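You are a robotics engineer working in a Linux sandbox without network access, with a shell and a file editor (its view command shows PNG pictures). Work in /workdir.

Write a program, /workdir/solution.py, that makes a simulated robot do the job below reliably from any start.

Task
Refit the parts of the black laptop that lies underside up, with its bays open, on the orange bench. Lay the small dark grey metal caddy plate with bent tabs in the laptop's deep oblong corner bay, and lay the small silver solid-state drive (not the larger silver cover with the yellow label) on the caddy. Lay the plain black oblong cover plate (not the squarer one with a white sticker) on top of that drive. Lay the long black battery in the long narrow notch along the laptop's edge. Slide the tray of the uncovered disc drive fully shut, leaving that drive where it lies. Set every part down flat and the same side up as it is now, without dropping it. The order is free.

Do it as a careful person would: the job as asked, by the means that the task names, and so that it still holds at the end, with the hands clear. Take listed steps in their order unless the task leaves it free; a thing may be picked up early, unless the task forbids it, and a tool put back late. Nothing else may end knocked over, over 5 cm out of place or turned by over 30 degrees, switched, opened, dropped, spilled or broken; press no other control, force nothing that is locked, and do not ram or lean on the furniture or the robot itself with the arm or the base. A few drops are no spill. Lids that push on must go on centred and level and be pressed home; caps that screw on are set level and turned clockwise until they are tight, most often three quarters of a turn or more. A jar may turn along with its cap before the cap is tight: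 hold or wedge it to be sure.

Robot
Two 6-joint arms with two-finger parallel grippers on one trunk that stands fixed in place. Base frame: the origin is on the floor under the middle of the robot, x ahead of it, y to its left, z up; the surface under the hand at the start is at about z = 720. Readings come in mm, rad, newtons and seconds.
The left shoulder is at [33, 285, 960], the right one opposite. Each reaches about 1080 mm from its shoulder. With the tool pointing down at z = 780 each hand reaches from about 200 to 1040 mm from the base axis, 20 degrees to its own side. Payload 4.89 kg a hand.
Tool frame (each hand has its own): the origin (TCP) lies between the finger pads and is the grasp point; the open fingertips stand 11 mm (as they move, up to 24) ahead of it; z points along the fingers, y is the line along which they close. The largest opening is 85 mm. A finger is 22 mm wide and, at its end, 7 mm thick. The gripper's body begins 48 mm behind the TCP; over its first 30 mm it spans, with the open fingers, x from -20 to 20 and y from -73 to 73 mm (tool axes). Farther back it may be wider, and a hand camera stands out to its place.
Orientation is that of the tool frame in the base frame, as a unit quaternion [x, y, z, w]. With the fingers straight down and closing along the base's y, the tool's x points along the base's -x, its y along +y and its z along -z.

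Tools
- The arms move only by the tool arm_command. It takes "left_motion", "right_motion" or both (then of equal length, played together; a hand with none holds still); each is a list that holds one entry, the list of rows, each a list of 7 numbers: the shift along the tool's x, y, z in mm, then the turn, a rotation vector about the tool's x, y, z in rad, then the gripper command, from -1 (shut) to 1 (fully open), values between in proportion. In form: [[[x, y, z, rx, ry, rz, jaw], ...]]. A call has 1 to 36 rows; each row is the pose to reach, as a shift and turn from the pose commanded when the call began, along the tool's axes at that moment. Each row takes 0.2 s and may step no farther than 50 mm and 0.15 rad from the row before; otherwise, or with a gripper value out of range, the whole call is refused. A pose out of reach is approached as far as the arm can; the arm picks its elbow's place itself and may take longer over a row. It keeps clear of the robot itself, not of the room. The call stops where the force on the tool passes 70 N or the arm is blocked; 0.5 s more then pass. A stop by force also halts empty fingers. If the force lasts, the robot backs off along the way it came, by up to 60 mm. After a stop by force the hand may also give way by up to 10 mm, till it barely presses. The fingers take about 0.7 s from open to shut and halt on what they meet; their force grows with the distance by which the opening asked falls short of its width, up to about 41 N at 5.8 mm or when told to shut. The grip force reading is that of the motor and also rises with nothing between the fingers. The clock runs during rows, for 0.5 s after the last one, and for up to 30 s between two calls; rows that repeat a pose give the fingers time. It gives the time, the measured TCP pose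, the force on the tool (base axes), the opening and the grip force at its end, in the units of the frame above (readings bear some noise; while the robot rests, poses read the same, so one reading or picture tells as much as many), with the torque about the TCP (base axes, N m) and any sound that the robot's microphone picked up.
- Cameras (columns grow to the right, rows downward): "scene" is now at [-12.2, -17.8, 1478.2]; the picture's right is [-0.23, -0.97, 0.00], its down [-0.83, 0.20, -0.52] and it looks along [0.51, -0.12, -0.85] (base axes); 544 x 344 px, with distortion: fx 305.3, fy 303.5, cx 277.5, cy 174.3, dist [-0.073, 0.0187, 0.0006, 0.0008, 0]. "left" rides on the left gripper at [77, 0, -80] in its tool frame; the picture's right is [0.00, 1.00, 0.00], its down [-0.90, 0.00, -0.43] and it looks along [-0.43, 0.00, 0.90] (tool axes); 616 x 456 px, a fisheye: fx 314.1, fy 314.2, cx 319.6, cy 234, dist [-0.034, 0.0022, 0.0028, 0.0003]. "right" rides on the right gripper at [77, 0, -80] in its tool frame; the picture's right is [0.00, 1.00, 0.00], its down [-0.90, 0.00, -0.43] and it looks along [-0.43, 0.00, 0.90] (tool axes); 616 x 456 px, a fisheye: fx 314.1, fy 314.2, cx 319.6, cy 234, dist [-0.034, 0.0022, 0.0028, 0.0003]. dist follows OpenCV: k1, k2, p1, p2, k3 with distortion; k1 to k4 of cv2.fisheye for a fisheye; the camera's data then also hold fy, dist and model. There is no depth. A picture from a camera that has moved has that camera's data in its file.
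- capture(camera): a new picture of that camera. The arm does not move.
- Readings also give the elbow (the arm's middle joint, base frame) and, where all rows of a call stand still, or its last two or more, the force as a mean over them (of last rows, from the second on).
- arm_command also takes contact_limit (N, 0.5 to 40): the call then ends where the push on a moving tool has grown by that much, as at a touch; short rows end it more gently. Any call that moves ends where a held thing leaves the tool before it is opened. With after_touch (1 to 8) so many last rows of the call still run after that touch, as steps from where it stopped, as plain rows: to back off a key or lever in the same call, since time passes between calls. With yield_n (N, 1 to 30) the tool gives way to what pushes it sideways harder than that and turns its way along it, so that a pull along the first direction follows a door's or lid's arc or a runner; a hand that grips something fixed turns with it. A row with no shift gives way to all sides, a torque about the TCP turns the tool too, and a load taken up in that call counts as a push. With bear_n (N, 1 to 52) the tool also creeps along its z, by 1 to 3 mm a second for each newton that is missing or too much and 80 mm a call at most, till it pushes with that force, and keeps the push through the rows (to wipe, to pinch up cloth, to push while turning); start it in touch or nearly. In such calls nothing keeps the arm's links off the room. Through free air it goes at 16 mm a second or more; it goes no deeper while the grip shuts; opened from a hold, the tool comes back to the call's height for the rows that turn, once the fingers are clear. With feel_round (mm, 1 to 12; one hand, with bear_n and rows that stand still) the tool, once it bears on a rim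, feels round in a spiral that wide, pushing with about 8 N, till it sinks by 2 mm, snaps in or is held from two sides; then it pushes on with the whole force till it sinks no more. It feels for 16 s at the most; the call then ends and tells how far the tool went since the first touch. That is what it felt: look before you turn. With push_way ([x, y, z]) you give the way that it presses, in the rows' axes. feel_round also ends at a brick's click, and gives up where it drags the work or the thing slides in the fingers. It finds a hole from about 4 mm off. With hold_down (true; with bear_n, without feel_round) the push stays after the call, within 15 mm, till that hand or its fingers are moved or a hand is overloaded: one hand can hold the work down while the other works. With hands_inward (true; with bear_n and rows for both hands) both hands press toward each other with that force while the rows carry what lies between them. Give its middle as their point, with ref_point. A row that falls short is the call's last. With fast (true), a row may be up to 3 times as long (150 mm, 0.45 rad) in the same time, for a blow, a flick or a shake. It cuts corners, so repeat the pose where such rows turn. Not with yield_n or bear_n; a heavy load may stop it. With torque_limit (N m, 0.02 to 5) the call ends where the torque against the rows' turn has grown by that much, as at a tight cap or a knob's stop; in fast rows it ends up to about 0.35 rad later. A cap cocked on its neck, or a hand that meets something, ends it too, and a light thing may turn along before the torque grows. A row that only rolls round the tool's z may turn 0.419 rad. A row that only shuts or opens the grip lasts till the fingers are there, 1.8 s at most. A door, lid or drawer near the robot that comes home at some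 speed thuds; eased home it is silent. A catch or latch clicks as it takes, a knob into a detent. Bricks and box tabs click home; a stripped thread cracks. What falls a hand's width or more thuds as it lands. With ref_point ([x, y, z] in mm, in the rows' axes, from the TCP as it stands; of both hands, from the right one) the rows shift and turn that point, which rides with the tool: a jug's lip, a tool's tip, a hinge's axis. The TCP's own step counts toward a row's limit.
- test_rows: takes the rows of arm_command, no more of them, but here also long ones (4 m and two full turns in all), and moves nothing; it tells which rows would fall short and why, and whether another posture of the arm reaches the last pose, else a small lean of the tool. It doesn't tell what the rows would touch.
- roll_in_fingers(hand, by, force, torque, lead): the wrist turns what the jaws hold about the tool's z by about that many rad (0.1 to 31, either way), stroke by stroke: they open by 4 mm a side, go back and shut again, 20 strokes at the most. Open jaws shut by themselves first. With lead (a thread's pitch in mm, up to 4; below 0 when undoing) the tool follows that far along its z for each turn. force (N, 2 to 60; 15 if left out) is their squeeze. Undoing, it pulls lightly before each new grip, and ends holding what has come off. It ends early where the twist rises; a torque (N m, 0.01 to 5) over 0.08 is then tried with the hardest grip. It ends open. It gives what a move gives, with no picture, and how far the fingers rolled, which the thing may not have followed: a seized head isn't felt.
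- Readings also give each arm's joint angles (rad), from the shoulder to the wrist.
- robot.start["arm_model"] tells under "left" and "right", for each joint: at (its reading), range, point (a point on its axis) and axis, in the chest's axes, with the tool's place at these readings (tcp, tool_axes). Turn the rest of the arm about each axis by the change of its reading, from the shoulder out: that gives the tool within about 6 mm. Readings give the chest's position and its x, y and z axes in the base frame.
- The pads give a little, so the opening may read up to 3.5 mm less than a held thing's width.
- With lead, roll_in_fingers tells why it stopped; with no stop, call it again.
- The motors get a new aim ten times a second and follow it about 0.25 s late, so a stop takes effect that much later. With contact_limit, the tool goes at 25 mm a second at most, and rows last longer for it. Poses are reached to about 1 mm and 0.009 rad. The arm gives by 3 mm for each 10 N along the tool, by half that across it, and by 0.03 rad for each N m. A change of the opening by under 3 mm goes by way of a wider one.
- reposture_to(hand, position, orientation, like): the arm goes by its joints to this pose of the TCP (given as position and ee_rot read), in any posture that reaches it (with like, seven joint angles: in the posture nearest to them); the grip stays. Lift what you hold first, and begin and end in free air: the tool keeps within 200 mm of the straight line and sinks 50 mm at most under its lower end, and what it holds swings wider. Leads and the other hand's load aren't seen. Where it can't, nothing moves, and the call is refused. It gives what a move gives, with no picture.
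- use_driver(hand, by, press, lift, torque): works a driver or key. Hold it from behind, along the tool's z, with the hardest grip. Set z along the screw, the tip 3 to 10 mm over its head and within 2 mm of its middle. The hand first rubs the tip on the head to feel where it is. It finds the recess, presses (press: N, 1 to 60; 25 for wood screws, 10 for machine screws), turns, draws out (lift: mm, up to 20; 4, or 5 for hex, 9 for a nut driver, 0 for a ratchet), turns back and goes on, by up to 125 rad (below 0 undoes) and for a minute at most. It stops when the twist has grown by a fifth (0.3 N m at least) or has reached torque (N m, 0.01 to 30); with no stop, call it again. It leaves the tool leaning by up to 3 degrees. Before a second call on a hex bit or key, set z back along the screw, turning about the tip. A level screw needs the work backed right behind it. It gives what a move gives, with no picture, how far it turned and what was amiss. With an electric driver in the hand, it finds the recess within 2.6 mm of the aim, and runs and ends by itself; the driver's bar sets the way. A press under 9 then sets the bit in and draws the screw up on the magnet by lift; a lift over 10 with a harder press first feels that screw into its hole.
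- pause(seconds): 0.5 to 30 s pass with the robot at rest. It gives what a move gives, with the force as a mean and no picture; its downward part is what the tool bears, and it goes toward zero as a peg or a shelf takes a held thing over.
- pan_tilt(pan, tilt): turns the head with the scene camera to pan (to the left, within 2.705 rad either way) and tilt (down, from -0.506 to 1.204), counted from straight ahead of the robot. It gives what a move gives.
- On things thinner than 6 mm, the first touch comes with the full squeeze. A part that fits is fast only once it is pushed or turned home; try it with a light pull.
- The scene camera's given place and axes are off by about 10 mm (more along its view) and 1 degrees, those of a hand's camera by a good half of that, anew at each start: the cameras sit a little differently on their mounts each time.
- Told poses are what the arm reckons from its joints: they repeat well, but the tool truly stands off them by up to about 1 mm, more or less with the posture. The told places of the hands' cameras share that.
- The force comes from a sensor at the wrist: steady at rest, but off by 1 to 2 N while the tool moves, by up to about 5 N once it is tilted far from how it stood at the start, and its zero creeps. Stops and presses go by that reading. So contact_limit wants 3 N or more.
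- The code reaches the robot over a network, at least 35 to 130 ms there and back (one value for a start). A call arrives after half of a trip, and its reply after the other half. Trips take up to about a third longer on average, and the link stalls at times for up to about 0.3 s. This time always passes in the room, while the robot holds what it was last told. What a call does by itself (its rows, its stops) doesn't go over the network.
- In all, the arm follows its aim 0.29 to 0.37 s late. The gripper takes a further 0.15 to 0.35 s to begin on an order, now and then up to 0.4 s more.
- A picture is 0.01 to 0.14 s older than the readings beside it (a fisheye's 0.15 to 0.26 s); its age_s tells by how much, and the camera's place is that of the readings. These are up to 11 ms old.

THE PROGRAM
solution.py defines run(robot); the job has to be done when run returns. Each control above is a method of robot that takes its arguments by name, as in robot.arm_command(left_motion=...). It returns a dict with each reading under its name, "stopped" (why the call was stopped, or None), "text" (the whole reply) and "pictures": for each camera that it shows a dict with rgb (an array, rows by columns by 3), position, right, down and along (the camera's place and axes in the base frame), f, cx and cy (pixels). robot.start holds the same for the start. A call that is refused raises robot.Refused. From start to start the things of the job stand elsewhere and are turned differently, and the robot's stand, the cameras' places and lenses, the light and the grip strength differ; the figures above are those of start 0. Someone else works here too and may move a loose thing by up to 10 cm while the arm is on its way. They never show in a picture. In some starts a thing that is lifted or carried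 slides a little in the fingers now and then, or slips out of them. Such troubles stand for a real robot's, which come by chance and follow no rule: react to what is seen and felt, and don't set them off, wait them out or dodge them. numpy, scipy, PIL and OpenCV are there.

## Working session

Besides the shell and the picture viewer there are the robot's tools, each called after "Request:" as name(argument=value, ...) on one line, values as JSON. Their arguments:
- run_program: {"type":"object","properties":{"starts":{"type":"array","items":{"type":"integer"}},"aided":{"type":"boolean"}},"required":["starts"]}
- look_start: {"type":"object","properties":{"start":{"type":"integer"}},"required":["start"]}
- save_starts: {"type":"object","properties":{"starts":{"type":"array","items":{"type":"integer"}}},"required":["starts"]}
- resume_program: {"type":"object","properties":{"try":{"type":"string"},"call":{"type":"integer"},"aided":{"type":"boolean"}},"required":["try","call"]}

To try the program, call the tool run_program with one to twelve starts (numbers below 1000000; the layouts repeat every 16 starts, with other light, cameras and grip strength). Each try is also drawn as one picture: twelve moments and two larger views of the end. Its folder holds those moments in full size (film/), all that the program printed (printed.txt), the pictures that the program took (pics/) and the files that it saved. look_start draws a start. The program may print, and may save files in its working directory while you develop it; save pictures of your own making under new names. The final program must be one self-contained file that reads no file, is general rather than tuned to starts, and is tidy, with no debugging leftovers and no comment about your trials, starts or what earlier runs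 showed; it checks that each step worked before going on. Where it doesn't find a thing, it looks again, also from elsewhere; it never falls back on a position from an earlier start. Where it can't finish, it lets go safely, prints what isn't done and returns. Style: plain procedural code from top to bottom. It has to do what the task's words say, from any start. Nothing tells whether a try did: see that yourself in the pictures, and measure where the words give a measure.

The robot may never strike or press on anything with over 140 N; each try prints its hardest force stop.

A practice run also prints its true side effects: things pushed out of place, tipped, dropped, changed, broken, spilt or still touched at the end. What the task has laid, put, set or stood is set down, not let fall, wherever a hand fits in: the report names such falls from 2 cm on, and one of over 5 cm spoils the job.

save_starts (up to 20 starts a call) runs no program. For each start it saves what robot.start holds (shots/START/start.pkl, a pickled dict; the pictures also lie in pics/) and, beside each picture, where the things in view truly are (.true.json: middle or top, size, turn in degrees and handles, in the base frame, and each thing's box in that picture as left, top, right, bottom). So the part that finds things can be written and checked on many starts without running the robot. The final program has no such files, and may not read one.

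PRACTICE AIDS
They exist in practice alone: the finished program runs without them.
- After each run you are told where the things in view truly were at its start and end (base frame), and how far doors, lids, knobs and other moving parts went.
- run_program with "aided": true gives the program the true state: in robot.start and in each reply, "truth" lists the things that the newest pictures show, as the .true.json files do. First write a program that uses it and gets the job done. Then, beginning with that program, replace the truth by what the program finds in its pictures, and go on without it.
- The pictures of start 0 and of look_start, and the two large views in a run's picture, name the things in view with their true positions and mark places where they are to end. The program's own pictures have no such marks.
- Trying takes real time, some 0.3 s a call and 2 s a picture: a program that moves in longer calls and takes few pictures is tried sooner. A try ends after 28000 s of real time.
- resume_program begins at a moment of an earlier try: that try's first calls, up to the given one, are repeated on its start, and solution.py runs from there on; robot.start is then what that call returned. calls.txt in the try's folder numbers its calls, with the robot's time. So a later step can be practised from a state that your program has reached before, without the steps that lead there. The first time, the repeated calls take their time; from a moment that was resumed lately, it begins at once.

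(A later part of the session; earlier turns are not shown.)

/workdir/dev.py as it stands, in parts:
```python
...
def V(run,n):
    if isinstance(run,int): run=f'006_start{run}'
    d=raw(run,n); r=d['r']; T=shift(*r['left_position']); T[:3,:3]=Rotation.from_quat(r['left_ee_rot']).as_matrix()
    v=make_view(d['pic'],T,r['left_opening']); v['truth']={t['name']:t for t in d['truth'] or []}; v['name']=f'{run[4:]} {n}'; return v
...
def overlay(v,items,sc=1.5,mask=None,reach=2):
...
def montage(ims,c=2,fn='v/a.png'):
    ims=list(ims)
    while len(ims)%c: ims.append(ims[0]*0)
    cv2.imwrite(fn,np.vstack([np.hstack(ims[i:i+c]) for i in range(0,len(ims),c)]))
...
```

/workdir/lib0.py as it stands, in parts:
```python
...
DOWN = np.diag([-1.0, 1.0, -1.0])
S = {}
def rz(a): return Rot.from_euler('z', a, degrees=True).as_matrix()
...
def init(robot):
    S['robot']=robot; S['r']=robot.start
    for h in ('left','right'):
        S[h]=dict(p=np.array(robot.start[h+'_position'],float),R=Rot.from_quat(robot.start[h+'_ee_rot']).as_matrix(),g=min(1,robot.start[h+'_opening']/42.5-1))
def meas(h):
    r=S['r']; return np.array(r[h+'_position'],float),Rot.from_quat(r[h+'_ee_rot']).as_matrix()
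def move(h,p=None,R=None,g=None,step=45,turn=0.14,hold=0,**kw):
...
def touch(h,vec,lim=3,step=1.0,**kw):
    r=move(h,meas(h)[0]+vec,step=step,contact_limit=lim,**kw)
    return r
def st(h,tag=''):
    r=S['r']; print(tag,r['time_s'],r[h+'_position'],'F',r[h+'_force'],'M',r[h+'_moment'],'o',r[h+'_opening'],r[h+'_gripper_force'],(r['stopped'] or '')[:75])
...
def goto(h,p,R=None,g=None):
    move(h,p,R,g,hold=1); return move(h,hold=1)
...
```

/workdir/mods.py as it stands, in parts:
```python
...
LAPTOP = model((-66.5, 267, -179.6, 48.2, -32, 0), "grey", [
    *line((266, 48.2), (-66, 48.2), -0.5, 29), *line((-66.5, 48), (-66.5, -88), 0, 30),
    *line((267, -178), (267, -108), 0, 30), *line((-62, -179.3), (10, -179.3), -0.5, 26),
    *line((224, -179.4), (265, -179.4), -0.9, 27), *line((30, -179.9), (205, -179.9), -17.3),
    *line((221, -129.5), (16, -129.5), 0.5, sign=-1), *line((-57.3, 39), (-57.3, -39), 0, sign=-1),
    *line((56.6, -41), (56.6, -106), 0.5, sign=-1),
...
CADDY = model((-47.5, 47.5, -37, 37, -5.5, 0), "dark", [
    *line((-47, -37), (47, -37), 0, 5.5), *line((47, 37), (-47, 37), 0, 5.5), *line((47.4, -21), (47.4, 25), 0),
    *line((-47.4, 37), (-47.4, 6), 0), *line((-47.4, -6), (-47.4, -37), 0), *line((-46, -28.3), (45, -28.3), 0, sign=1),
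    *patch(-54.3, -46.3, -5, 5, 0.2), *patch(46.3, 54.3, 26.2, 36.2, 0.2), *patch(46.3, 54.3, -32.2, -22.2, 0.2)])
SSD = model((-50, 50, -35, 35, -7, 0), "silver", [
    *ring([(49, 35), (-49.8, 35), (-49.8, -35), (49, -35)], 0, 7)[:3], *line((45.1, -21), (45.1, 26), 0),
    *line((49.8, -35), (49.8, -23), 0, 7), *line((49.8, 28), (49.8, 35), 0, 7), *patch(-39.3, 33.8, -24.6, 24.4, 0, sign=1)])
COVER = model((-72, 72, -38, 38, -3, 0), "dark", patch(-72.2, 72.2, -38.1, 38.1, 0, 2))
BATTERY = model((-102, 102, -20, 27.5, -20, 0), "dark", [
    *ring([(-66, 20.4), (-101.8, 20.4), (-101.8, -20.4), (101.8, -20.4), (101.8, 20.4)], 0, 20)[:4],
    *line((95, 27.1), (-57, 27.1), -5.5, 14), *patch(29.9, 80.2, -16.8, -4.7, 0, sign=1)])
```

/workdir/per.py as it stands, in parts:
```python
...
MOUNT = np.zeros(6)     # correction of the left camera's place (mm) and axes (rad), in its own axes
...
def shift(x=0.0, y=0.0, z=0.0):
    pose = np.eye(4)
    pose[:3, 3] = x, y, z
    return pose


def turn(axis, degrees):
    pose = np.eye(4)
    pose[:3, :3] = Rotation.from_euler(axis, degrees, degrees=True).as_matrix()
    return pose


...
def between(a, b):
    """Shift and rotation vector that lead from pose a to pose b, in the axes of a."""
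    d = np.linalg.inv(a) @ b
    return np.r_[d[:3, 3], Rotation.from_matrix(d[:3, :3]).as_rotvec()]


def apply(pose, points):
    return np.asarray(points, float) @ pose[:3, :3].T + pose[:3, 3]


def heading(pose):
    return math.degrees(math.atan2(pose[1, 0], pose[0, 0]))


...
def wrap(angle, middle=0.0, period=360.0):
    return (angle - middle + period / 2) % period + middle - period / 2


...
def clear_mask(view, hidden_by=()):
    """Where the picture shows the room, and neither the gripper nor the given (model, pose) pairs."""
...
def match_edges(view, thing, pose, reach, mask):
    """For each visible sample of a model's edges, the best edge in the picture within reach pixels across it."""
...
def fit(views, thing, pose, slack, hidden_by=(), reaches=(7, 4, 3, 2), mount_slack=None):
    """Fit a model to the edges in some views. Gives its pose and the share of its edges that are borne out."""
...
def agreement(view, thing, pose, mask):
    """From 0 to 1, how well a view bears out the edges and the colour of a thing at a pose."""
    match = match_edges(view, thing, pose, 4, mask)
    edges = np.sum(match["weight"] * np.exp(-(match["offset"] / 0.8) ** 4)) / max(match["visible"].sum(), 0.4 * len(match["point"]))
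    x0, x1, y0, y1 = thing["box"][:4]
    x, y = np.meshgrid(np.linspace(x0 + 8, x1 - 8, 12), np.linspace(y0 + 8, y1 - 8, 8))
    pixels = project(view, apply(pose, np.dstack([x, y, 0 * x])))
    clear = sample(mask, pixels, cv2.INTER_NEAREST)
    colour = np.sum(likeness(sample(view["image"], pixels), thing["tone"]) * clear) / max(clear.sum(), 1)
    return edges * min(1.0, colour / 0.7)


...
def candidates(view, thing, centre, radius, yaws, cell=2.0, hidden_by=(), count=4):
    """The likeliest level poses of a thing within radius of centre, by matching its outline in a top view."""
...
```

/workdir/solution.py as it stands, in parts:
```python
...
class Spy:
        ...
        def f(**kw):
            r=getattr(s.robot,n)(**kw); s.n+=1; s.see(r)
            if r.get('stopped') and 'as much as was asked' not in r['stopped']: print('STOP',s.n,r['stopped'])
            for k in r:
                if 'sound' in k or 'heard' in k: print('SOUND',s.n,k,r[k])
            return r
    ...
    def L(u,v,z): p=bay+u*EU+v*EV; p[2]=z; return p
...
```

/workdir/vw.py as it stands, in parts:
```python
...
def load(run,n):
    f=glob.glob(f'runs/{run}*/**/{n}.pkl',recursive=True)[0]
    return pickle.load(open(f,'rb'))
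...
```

```bash
cd /workdir; cat > t13.py <<'EOF'
from dev import *
from mods import *
cal=pickle.load(open('cal.pkl','rb'))
R={'cad':('disk caddy',CADDY,5.5,360),'cov':('service cover',COVER,3,180),'bat':('laptop battery',BATTERY,20,360),'ssd':('solid-state drive',SSD,28,360)}
D=[]
for s in range(16,24):
    per.MOUNT[:]=cal[s][0]; bench=cal[s][1][2,3]-32
    T={}
    for n in ('ov1','ov2','cal0'): T.update(V(s,n)['truth'])
    for n,c,rad in [('ov1',(400,150,0),250),('ov2',(400,-150,0),280),('cal0',(850,30,0),250),('cal1',(700,0,0),150)]+[(k+'_far',T[R[k][0]]['centre'],110) for k in R]+[(k+'_done',(*cal[s][1][:2,3],0) if k!='bat' else apply(cal[s][1],[118,-156,0]),20) for k in R]:
        try: v=V(s,n)
        except IndexError: continue
        for k,(name,M,h,per_) in R.items():
            if n.endswith('done'): h=dict(cad=24.5,ssd=31.5,cov=34.5,bat=35)[k]
            t=v['truth'].get(name)
            cs=candidates(v,M,np.array([*c[:2],bench+h]),rad,range(0,per_,4),cell=2.5 if rad>200 else 2,count=4)
            fs=[(*fit([v],M,p,[5,5,5,4,4,3],reaches=(8,5,3,2)),sc) for p,sc in cs]
            tr=[f for f in fs if t and np.linalg.norm(f[0][:2,3]-t['centre'][:2])<6]; fa=[f for f in fs if not t or np.linalg.norm(f[0][:2,3]-t['centre'][:2])>=12]
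            if tr: D.append((s,n,k,1,*max(tr,key=lambda f:f[1])))
            elif n==k+'_done': print('missed',s,n,t)
            D+=[(s,n,k,0,*f) for f in fa]
pickle.dump(D,open('q.pkl','wb'))
EOF
python3 t13.py; cat > t14.py <<'EOF'
from dev import *
from mods import *
import functools
cal=pickle.load(open('cal.pkl','rb')); D=pickle.load(open('q.pkl','rb'))
R=dict(cad=CADDY,cov=COVER,bat=BATTERY,ssd=SSD); VV=functools.lru_cache(20)(V)
rows=[]
for s,n,k,tr,p,q,sc in D:
    per.MOUNT[:]=cal[s][0]; v=VV(s,n); th=R[k]; mask=clear_mask(v); m=match_edges(v,th,p,4,mask)
    base=np.sum(m["weight"]*np.exp(-(m["offset"]/0.8)**4))/max(m["visible"].sum(),0.4*len(m["point"])); col=q/max(base,1e-6)
    ok=np.clip(m['weight']/0.5,0,1)*np.exp(-(m['offset']/0.8)**4); vis=m['visible']
    ne=np.bincount(th['edge'],vis); oe=np.bincount(th['edge'],ok)/np.maximum(ne,1); na=np.bincount(th['edge'])
    a=np.sum(oe*np.sqrt(ne))/max(np.sum(np.sqrt(ne)),0.6*np.sqrt(na).sum())
    side=np.round(np.arctan2(th['out'][:,1],th['out'][:,0])/(np.pi/2)).astype(int)%4
    sd=(np.bincount(side,ok)+1)/(np.bincount(side,vis)+2)
    rows.append((s,n,k,tr,q,a*col,sd.min()*col,np.sqrt(a*sd.min())*col,np.prod(sd)**0.25*col))
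for k in R:
  for kind in ('ov|cal','far','done'):
    rr=[r for r in rows if r[2]==k and any(x in r[1] for x in kind.split('|'))]
    t=np.array([r[4:] for r in rr if r[3]]); f=np.array([r[4:] for r in rr if not r[3]])
    print(k,kind.ljust(6),'T min',t.min(0),'p20',np.percentile(t,20,axis=0),'F max',f.max(0),len(t),len(f))
EOF
python3 t14.py
```

```text
missed 16 cad_done {'name': 'disk caddy', 'centre': [238.0, 6.0, 718.0], 'size': [74.0, 94.0, 6.0], 'yaw': 4.0, 'tilt': 8, 'foot_top_z': [710.0, 726.0]}
missed 16 cov_done {'name': 'service cover', 'centre': [638.0, -55.0, 750.0], 'size': [76.0, 144.0, 3.0], 'yaw': -175.0, 'tilt': 4, 'foot_top_z': [746.0, 755.0]}
missed 17 cov_done {'name': 'service cover', 'centre': [588.0, -106.0, 753.0], 'size': [76.0, 144.0, 3.0], 'yaw': -175.0, 'tilt': 0, 'foot_top_z': [751.0, 754.0]}
missed 18 cov_done {'name': 'service cover', 'centre': [638.0, -55.0, 753.0], 'size': [76.0, 144.0, 3.0], 'yaw': -175.0, 'tilt': 0, 'foot_top_z': [751.0, 754.0]}
missed 22 cov_done {'name': 'service cover', 'centre': [639.0, -56.0, 753.0], 'size': [76.0, 144.0, 3.0], 'yaw': -175.0, 'tilt': 0, 'foot_top_z': [751.0, 754.0]}
cad ov|cal T min [0.6  0.79 0.65 0.72 0.8 ] p20 [0.64 0.94 0.76 0.83 0.88] F max [0.57 0.62 0.49 0.48 0.59] 13 140
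cad far    T min [0.62 0.91 0.73 0.83 0.89] p20 [0.67 0.94 0.83 0.87 0.9 ] F max [0.45 0.43 0.28 0.33 0.45] 8 98
cad done   T min [0.38 0.41 0.25 0.32 0.42] p20 [0.54 0.81 0.56 0.68 0.73] F max [0.44 0.47 0.48 0.47 0.57] 8 93
cov ov|cal T min [0.38 0.57 0.4  0.48 0.55] p20 [0.8  0.98 0.9  0.94 0.94] F max [0.56 0.65 0.37 0.45 0.54] 18 142
cov far    T min [0.76 0.98 0.88 0.93 0.94] p20 [0.8  0.98 0.93 0.95 0.95] F max [0.54 0.63 0.35 0.44 0.54] 8 107
cov done   T min [0.38 0.57 0.4  0.48 0.55] p20 [0.4  0.61 0.44 0.52 0.58] F max [0.62 0.74 0.57 0.65 0.7 ] 2 98
bat ov|cal T min [0.47 0.66 0.23 0.4  0.56] p20 [0.67 0.9  0.56 0.71 0.81] F max [0.6  0.71 0.54 0.62 0.65] 14 136
bat far    T min [0.46 0.54 0.13 0.26 0.45] p20 [0.61 0.77 0.41 0.55 0.67] F max [0.65 0.76 0.41 0.56 0.66] 8 105
bat done   T min [0.56 0.67 0.25 0.41 0.56] p20 [0.58 0.7  0.3  0.46 0.6 ] F max [0.57 0.64 0.38 0.44 0.56] 5 100
ssd ov|cal T min [0.65 0.79 0.65 0.72 0.8 ] p20 [0.66 0.8  0.68 0.74 0.81] F max [0.72 0.88 0.58 0.71 0.83] 3 166
ssd far    T min [0.74 0.98 0.92 0.95 0.95] p20 [0.75 0.98 0.93 0.96 0.95] F max [0.41 0.51 0.31 0.37 0.5 ] 8 91
ssd done   T min [0.51 0.68 0.47 0.57 0.66] p20 [0.52 0.69 0.57 0.63 0.68] F max [0.51 0.65 0.57 0.59 0.65] 8 87
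```

```bash
cd /workdir; python3 - <<'EOF'
s=open('per.py').read()
a=s.index('    edges = np.sum(match["weight"] * np.exp'); b=s.index('    x0, x1, y0, y1 = thing["box"][:4]\n    x, y = np.meshgrid(np.linspace')
s=s[:a]+'''    good = np.minimum(2 * match["weight"], 1) * np.exp(-(match["offset"] / 0.8) ** 4)
    side = np.round(np.arctan2(thing["out"][:, 1], thing["out"][:, 0]) / (np.pi / 2)).astype(int) % 4
    edges = np.prod((np.bincount(side, good) + 1) / (np.bincount(side, match["visible"]) + 2)) ** 0.25
'''+s[b:]
open('per.py','w').write(s)
EOF
cat > t15.py <<'EOF'
from dev import *
from mods import *
cal=pickle.load(open('cal.pkl','rb'))
R={'cad':('disk caddy',CADDY,shift(0,0,-7.5)),'ssd':('solid-state drive',SSD,shift(0,0,-0.5)),'cov':('service cover',COVER,shift(18,0,2.5)),'bat':('laptop battery',BATTERY,shift(118,-157,3))}
def D(a,b): x=between(a,b); x[3:]=np.degrees(x[3:]); return x
ims=[]
for k,(name,M,home) in R.items():
  for s in range(17,24):
    per.MOUNT[:]=cal[s][0]; L=cal[s][1]
    try: vh,vo,vd=V(s,k+'_held'),V(s,k+'_over'),V(s,k+'_done')
    except IndexError: continue
    under=[(R[j][1],L@R[j][2]) for j in list(R)[:list(R).index(k)]]
    g=vh['tool']@shift(0,0,dict(cad=10,ssd=13,cov=12,bat=18)[k])@turn('y',180)@turn('y',26 if k=='ssd' else 0)
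    p,q=max((fit([vh],M,g@turn('z',f),[4,1,3,1,6,1],reaches=(14,8,4,2)) for f in (0,180)),key=lambda a:a[1]); H=np.linalg.inv(vh['tool'])@p
    p2,q2=fit([vo],M,vo['tool']@H,[4,1,3,1,6,1],reaches=(8,4,2))
    L2,qL=fit([vo],LAPTOP,L,[2,2,1,.1,.1,.5],[(M,p2)]+under,reaches=(6,3,2))
    L3,qL3=fit([vd],LAPTOP,L,[2,2,1,.1,.1,.5],[(M,L@home)]+under,reaches=(6,3,2))
    f=180*round(wrap(heading(p2)-heading(L))/180); h=L3@home@turn('z',f)
    p3,q3=fit([vd],M,h,[3,3,3,3,3,2],reaches=(8,5,3,2))
    e=D(L3@home,p3@turn('z',f))
    print(k,s,f'held {q:.2f} over {q2:.2f}',D(vo['tool']@H,p2).round(1),f'L {qL:.2f}',D(L,L2)[[0,1,2,5]].round(1),'aim',D(L2@home,p2@turn('z',f))[[0,1,5]].round(1),f'| {qL3:.2f} {q3:.2f}',e.round(1),vd['truth'][name]['foot_top_z'],vd['truth'][name]['tilt'])
    if s==21: ims+=[overlay(vo,[(M,p2),(LAPTOP,L2)],0.8),overlay(vd,[(M,p3)],0.8)]
montage(ims,4)
EOF
python3 t15.py
```

```text
cad 17 held 0.81 over 0.83 [ 0.1 -0.2 -0.1 -0.1 -0.1 -0.1] L 0.85 [ 0.1 -0.3 -0.3  0. ] aim [ 0.7 -0.5 -0.1] | 0.86 0.70 [ 1.   0.  -0.7 -0.   0.2 -0. ] [739.0, 744.0] 0
cad 18 held 0.93 over 0.82 [-0.   0.5 -0.3  0.1 -0.1  0. ] L 0.85 [ 0.  -0.4  0.1  0. ] aim [ 0.6 -1.5 -0. ] | 0.89 0.77 [ 1.5 -0.2 -1.1  0.1  0.3  0.7] [739.0, 744.0] 0
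cad 19 held 0.88 over 0.83 [ 0.3 -0.5  0.   0.2 -0.  -0. ] L 0.86 [ 0.1  0.2  0.1 -0. ] aim [ 1.3 -1.6 -0.3] | 0.86 0.85 [ 2.  -1.2 -1.2  0.1  0.7  0.3] [739.0, 744.0] 0
cad 20 held 0.93 over 0.89 [ 0.  -0.1  0.1 -0.1  0.1 -0. ] L 0.87 [ 0.3  0.1 -0.1 -0. ] aim [ 1.1 -0.6 -0.3] | 0.91 0.84 [ 1.5 -1.  -1.1 -0.3  0.3  0.3] [739.0, 744.0] 0
cad 21 held 0.93 over 0.90 [-0.4 -0.4 -0.2 -0.  -0.1  0.1] L 0.83 [ 0.  -0.2 -0.   0. ] aim [ 1.2 -0.7 -0.4] | 0.88 0.83 [ 1.6 -1.9 -0.8 -0.4  0.  -0.3] [739.0, 744.0] 0
cad 22 held 0.92 over 0.83 [-0.3  0.1 -0.8 -0.2 -0.1  0.1] L 0.86 [ 0.4 -0.3 -0.   0. ] aim [ 0.3 -0.9 -0.6] | 0.89 0.82 [ 0.3 -1.3 -1.4  0.4  0.8  0.4] [739.0, 744.0] 0
cad 23 held 0.87 over 0.80 [ 0.7  0.5 -0.3  0.1  0.   0.1] L 0.88 [-0.1  0.1 -0.  -0. ] aim [ 1.3 -1.7  0.6] | 0.88 0.84 [ 1.2 -0.4 -1.3 -0.3  0.7 -0.8] [739.0, 744.0] 0
ssd 17 held 0.71 over 0.93 [-0.7 -0.5  0.3  0.3  0.1  0.1] L 0.74 [ 0.4 -0.4 -0.   0.1] aim [-1.6 -0.4 -0.1] | 0.81 0.79 [ 0.8 -0.2 -1.3  1.7  0.9 -0.8] [744.0, 751.0] 0
ssd 18 held 0.90 over 0.93 [-0.6 -0.1  0.   0.2 -0.1  0.1] L 0.76 [ 0.4 -0.1  0.1  0.1] aim [ 0.5 -1.4 -0.2] | 0.87 0.67 [ 1.7 -0.9 -1.3 -0.   1.2 -0.2] [744.0, 751.0] 0
ssd 19 held 0.87 over 0.93 [-0.1  0.4  0.1  0.2 -0.   0.1] L 0.81 [ 1.1  0.   0.  -0.1] aim [-0.3 -1.8 -0.1] | 0.85 0.77 [ 1.5 -1.1 -1.7 -0.2  1.5 -0.1] [744.0, 751.0] 0
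ssd 20 held 0.89 over 0.92 [ 0.2 -0.5  0.  -0.  -0.1  0.1] L 0.76 [ 1.1  0.1 -0.2 -0. ] aim [-2.  -0.6 -0.3] | 0.92 0.66 [-0.2 -0.  -1.7 -0.5  1.7  0.2] [744.0, 751.0] 0
ssd 21 held 0.87 over 0.91 [-0.9 -0.   0.1  0.  -0.1  0.1] L 0.78 [ 0.3 -0.4 -0.   0. ] aim [-0.3 -0.8 -0.4] | 0.90 0.70 [ 1.6 -1.  -1.4 -0.3  1.4  0.2] [744.0, 751.0] 0
ssd 22 held 0.74 over 0.91 [ 0.3 -0.2  0.4  0.2  0.   0.2] L 0.77 [ 1.1 -0.1 -0.1  0. ] aim [-0.2 -1.3 -1.3] | 0.92 0.70 [ 1.2 -1.1 -1.4 -0.7  1.6 -0.4] [744.0, 751.0] 0
ssd 23 held 0.82 over 0.94 [-0.4  0.4 -0.1  0.1  0.  -0.1] L 0.76 [-0.4  0.1  0.1 -0.1] aim [-0.3 -1.   0.1] | 0.87 0.69 [ 2.  -0.8 -1.5 -1.8  0.9 -0.4] [744.0, 751.0] 0
cov 17 held 0.94 over 0.61 [-0.3 -1.   0.3  0.   0.4  0.3] L 0.84 [-0.  -0.4 -0.1  0.1] aim [1.9 0.1 0. ] | 0.90 0.55 [ 2.1  0.2  0.8  1.2  2.3 -0.7] [751.0, 754.0] 0
cov 18 held 0.95 over 0.76 [ 0.5 -0.6  0.7  0.2  0.8  0.3] L 0.84 [-0.2 -0.1  0.1  0.1] aim [ 1.6 -0.9 -0.4] | 0.85 0.58 [ 2.8  0.1  1.4  1.4  2.7 -0.7] [751.0, 754.0] 0
cov 21 held 0.94 over 0.76 [-0.3  0.  -0.2 -0.   0.1  0.1] L 0.82 [ 0.3  0.3 -0.1  0. ] aim [ 1.5 -0.5 -0.1] | 0.85 0.57 [ 2.6 -0.4  1.   1.8  2.7 -0.9] [751.0, 754.0] 0
cov 22 held 0.90 over 0.62 [ 0.5 -0.7  0.1  0.3  0.2  0.1] L 0.84 [ 0.1 -0.2  0.   0. ] aim [ 1.8 -0.7  0.3] | 0.87 0.55 [ 1.4 -0.1  4.3  1.4 -1.4 -0.7] [751.0, 754.0] 0
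cov 23 held 0.95 over 0.76 [-0.1  0.5 -0.1  0.2 -0.   0.1] L 0.86 [-0.1 -0.1  0.1  0.1] aim [ 0.9 -0.9  0. ] | 0.93 0.72 [ 1.7 -1.3  0.9  0.3  1.8 -0.1] [751.0, 754.0] 0
bat 18 held 0.81 over 0.78 [-0.2 -0.1  0.2 -0.2  0.3 -0. ] L 0.91 [-0.1  0.3  0.1  0. ] aim [ 2.1 -3.4 -0.1] | 0.93 0.43 [ 3.5 -2.1 -0.5  8.8 -0.  -1.3] [735.0, 755.0] 0
bat 21 held 0.91 over 0.67 [ 0.2 -0.4 -0.3  0.4 -0.2 -0.1] L 0.74 [ 0.  -0.3  0.5  0.1] aim [ 1.3 -2.7 -0.6] | 0.81 0.36 [ 1.  -0.5  3.7  8.4 -6.7 -0.9] [735.0, 755.0] 0
bat 22 held 0.92 over 0.67 [-0.4 -0.3 -1.6  0.3 -1.4  0.2] L 0.82 [-0.1 -0.5  0.4  0. ] aim [ 0.7 -2.4 -0.1] | 0.80 0.43 [-0.8 -0.6  2.3  8.5 -7.1 -0.6] [735.0, 755.0] 0
bat 23 held 0.87 over 0.57 [-0.1 -0.6  0.8 -0.2  0.4 -0.2] L 0.74 [-0.4  0.2  0.3 -0. ] aim [ 0.7 -3.5  0.6] | 0.84 0.40 [-0.3 -0.9  4.3  9.5 -6.7 -0.8] [735.0, 755.0] 0
```

View /workdir/v/a.png

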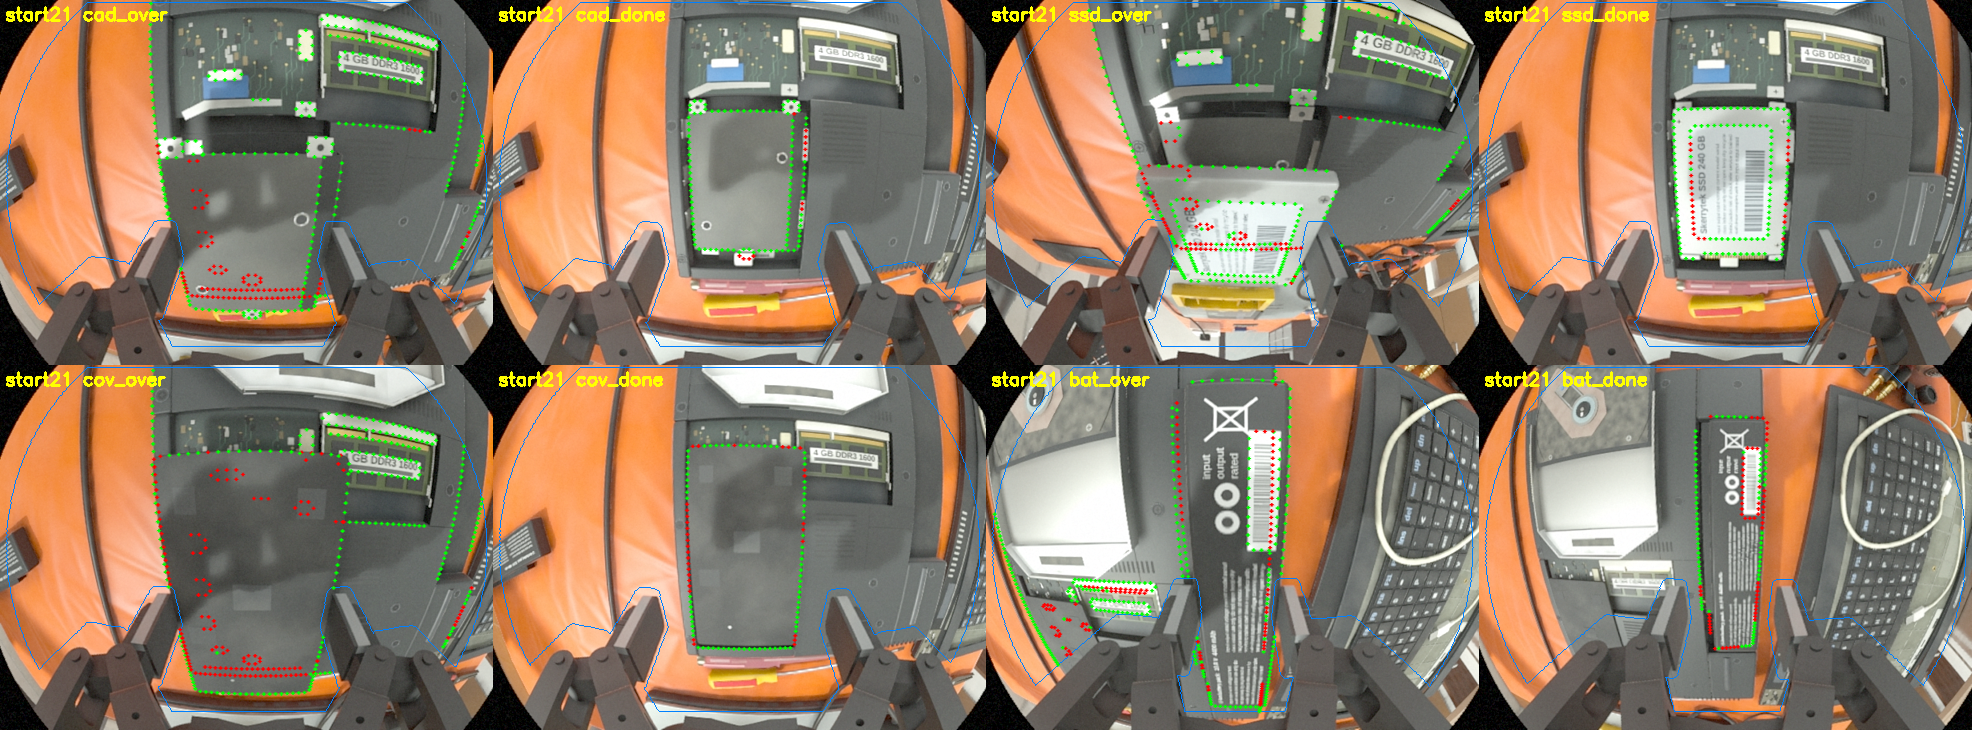

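```bash
cd /workdir; grep -l "test_rows" runs/*/solution.py runs/*/calls.txt; grep -h -i "short\|reach" runs/00[2-5]*/printed.txt | cut -c1-400 | head; cat kin.py | head -40; python3 - <<'EOF'
import pickle
s=pickle.load(open('shots/0/start.pkl','rb')); print(s['arm_model']['left'])
EOF
```

```text
import numpy as np,pickle
from scipy.spatial.transform import Rotation as Rot
from lib0 import rz,ry,rx,DOWN,campose
s0=pickle.load(open('shots/0/start.pkl','rb'))
def fk(h,q,s=s0):
    m=s['arm_model'][h]; R=np.eye(3); t=np.zeros(3); J=[]
    for a,p,q0,qq in zip(m['axis'],m['point'],m['at'],q):
        a=np.array(a);p=np.array(p)
        J.append((R@a,R@p+t))
        r=Rot.from_rotvec(a*(qq-q0)).as_matrix()
        t=t+R@(p-r@p); R=R@r
    return R@m['tcp']+t+[0,0,960], R@np.array(m['tool_axes']).T, J
def ik(h,p,R,q=None,s=s0):
    q=np.array(s['arm_model'][h]['at'] if q is None else q,float)
    rg=np.array(s['arm_model'][h]['range'])
    for it in range(150):
        P,Q,J=fk(h,q,s)
        e=np.r_[(p-P)/300,Rot.from_matrix(R@Q.T).as_rotvec()]
        if np.abs(e).max()<1e-4: break
        A=np.array([np.r_[np.cross(a,P-[0,0,960]-o)/300,a] for a,o in J]).T
        dq=A.T@np.linalg.solve(A@A.T+1e-3*np.eye(6),e)
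        q=np.clip(q+dq*min(1,0.3/np.abs(dq).max()),rg[:,0],rg[:,1])
    return q,np.abs(e).max()<2e-3
if __name__=='__main__':
    for P in ([948,83,750],[998,133,750],[948,33,750],[898,33,750]):
        for lean in (0,6,10,15,20,25,30):
            q,ok=ik('left',np.array(P),rz(-13)@ry(-lean)@DOWN); print(P,lean,ok,q.round(2))
    for h in ('left','right'):
      for P in ([783,56,735],[833,106,735],[733,6,735]):
        for yaw in (95,-85):
          q,ok=ik(h,np.array(P),rz(yaw)@DOWN); print(h,P,yaw,ok,q.round(2))
{'at': [0.19548, 0.05498, 0.0, 1.75737, 1.81287, 1.56748, 0.19548], 'range': [[-2.96706, 2.96706], [-1.65806, 1.95477], [0.0, 0.0], [0.03491, 2.86234], [-1.15192, 4.76475], [-2.96706, 2.96706], [-3.05433, 3.05433]], 'point': [[60.0, 420.0, 0.0], [33.2, 284.6, 0.0], [33.2, 284.6, 0.0], [81.6, 408.6, 424.4], [454.9, 334.6, 330.6], [430.3, 210.1, 330.6], [528.3, 190.3, 230.6]], 'axis': [[0.0, 0.0, -1.0], [0.1943, 0.9809, 0.0], [0.0, 0.0, 0.0], [0.1943, 0.9809, 0.0], [-0.1943, -0.9809, 0.0], [0.9809, -0.1943, 0.0004], [0.0002, 0.0033, 1.0]], 'slides': [False, False, False, False, False, False, False], 'tcp': [528.3, 189.8, 88.6], 'tool_axes': [[-1.0, 0.0001, 0.0002], [0.0001, 1.0, -0.0033], [-0.0002, -0.0033, -1.0]]}
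```

```bash
cd /workdir; cp solution.py proto.py; python3 - <<'EOF'
import pickle
cal=pickle.load(open('cal.pkl','rb'))
s=open('lib0.py').read()+f'''
L=np.array({cal[18][1].tolist()})
def W(x,y,z): return L[:3,:3]@[x,y,0]+np.r_[L[:2,3],z]
def B(p): return (L[:3,:3].T@(p-L[:3,3]))[:2].round(2)
def run(robot):
    init(robot); h='left'
    P,Q=meas(h)
    for goal in ([948,83,760],[700,83,760]):
        r=robot.test_rows(left_motion=[[[*map(float,Q.T@(goal-P)),0,0,0,1]]]); print({{k:v for k,v in r.items() if k!='truth'}})
    move('right',[700,-400,1120]); print(S['r']['right_joint angles'])
    R=rz(5)@DOWN
    goto(h,W(-10,-80,790),R,-1); touch(h,[0,0,-22],step=0.8); st(h,'top')
    for (x,y,z,yaw,d) in [(-30,-12,749,5,(-1,0)),(30,0,743,5,(1,0)),(8,15,749,95,(0,1)),(8,-15,749,95,(0,-1)),(-15,-15,746,95,(0,-1)),(40,-155,745,5,(-1,0)),(196,-155,745,5,(1,0)),(118,-155,745,95,(0,1))]:
        R=rz(yaw)@DOWN
        move(h,np.r_[meas(h)[0][:2],790]); goto(h,W(x,y,790),R); goto(h,W(x,y,z+23.5),R)
        touch(h,L[:3,:3]@[d[0]*30,d[1]*30,0],step=0.85); p=meas(h)[0]; print(x,y,z,d,B(p),'wall',B(p)+7*np.array(d),S['r']['left_force'],bool(S['r']['stopped']))
        move(h,W(x,y,z+23.5))
    move(h,np.r_[meas(h)[0][:2],850])
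'''
open('solution.py','w').write(s)
EOF
```

```text
(no output)
```

Request:
run_program(starts=[18], aided=true)

```text
start 18: the program ran to its end; ended at 114 s after 63 calls; force stops 0; side effects: none; picture: runs/007_start18/film.png
truly, at the start (base frame, mm): disk caddy middle [350.0, 262.0, 723.0], turned -89.0 degrees; laptop disk bay top [640.0, -74.0, 739.0], turned -85.0 degrees; solid-state drive middle [948.0, 83.0, 747.0], turned -103.0 degrees; laptop battery middle [399.0, -225.0, 730.0], turned -93.0 degrees; laptop battery bay top [783.0, 56.0, 735.0], turned -85.0 degrees; service cover middle [286.0, -199.0, 721.0], turned 152.0 degrees; disc tray middle [653.0, 189.0, 756.0], slid to 60.0 (shut 0.0, open 95.0); zero knob middle [654.0, 358.0, 755.0], turned to -0.0 degrees (shut -90.0, open 90.0); red meter plug middle [601.0, 366.0, 758.0], turned -102.0 degrees; range dial middle [637.0, 402.0, 756.0], turned to -0.0 degrees (shut 0.0, open 330.0); test lead middle [657.0, 414.0, 748.0]; multimeter middle [673.0, 393.0, 737.0], turned -102.0 degrees; black meter plug middle [618.0, 446.0, 758.0], turned -102.0 degrees; laser sled middle [626.0, 197.0, 760.0], slid to 0.0 (shut 0.0, open 16.0); red heat switch middle [838.0, 302.0, 764.0], turned to -14.0 degrees (shut -14.0, open 14.0); drive spindle middle [655.0, 172.0, 760.0], turned to -0.0 degrees (shut 0.0, open 360.0)
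truly, at the end (base frame, mm): disk caddy middle [350.0, 262.0, 723.0], turned -89.0 degrees; laptop disk bay top [640.0, -74.0, 739.0], turned -85.0 degrees; solid-state drive middle [948.0, 83.0, 747.0], turned -103.0 degrees; laptop battery middle [399.0, -225.0, 730.0], turned -93.0 degrees; laptop battery bay top [783.0, 56.0, 735.0], turned -85.0 degrees; service cover middle [286.0, -199.0, 721.0], turned 152.0 degrees; disc tray middle [653.0, 189.0, 756.0], slid to 60.0 (shut 0.0, open 95.0); memory module middle [701.0, 20.0, 746.0], turned -85.0 degrees; opened laptop middle [696.0, 31.0, 740.0], turned -85.0 degrees; black laptop lid middle [695.0, 31.0, 723.0], turned to -0.0 degrees (shut 0.0, open 125.0); disc drive middle [660.0, 110.0, 758.0], turned -85.0 degrees; drive spindle middle [655.0, 172.0, 760.0], turned to -0.0 degrees (shut 0.0, open 360.0); laptop keyboard middle [947.0, 30.0, 735.0], turned 92.0 degrees; laptop chassis middle [970.0, 17.0, 726.0], turned -93.0 degrees; laser sled middle [626.0, 197.0, 760.0], slid to 0.0 (shut 0.0, open 16.0); usb cable middle [980.0, 124.0, 736.0]
truly, parts that move: disc tray slides from 0 (shut) to 95 (open) mm: 60 at the start, 60 to 60 on the way, 60 at the end; zero knob turns from -90 (shut) to 90 (open) degrees: -0 at the start, -0 to -0 on the way, -0 at the end; range dial turns from 0 (shut) to 330 (open) degrees: -0 at the start, -0 to -0 on the way, -0 at the end; laser sled slides from 0 (shut) to 16 (open) mm: 0 at the start, 0 to 0 on the way, 0 at the end; red heat switch turns from -14 (shut) to 14 (open) degrees: -14 at the start, -14 to -14 on the way, -14 at the end; drive spindle turns from 0 (shut) to 360 (open) degrees: -0 at the start, -0 to -0 on the way, -0 at the end; black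 laptop lid turns from 0 (shut) to 125 (open) degrees: -0 at the start, -0 to -0 on the way, -0 at the end
{'stopped': None, 'text': 'left hand would fall short: row 1 (row 1: joint 3 at its end (1 is at the shoulder); short by 31.0 mm and 0.0 rad; no clear posture reaches the last pose from here; it does with the tool turned by [0.0, -0.524, 0.0] rad about the base axes)', 'left hand would fall short': 'row 1 (row 1: joint 3 at its end (1 is at the shoulder); short by 31.0 mm and 0.0 rad; no clear posture reaches the last pose from here; it does with the tool turned by [0.0, -0.524, 0.0] rad about the base axes)', 'pictures': {}}
{'stopped': None, 'text': 'every row is in reach', 'every row is in reach': '', 'pictures': {}}
[-0.18, 0.321, 0.0, 1.255, 1.574, 1.569, -0.18]
top 11.9 [719.9, -78.6, 775.5] F [0.3, 0.6, 1.6] M [-0.08, 0.01, 0.01] o 0.0 33.9 stopped in row 23 (left hand): the force on the tool changed by as much as 
-30 -12 749 (-1, 0) [-50.25 -12.2 ] wall [-57.25 -12.2 ] [0.7, 1.0, 0.4] True
30 0 743 (1, 0) [52.59 -0.25] wall [59.59 -0.25] [0.0, -1.4, 0.3] True
8 15 749 (0, 1) [ 7.98 32.48] wall [ 7.98 39.48] [1.8, -0.2, 0.2] True
8 -15 749 (0, -1) [  8.22 -33.3 ] wall [  8.22 -40.3 ] [-1.0, 0.1, 0.8] True
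-15 -15 746 (0, -1) [-14.87 -28.76] wall [-14.87 -35.76] [-0.8, 0.2, 0.1] True
40 -155 745 (-1, 0) [  24.64 -154.9 ] wall [  17.64 -154.9 ] [0.4, 0.6, 0.2] True
196 -155 745 (1, 0) [ 211.36 -154.84] wall [ 218.36 -154.84] [-0.6, -2.0, 0.2] True
118 -155 745 (0, 1) [ 117.48 -140.27] wall [ 117.48 -133.27] [0.4, -1.0, 0.0] True
```

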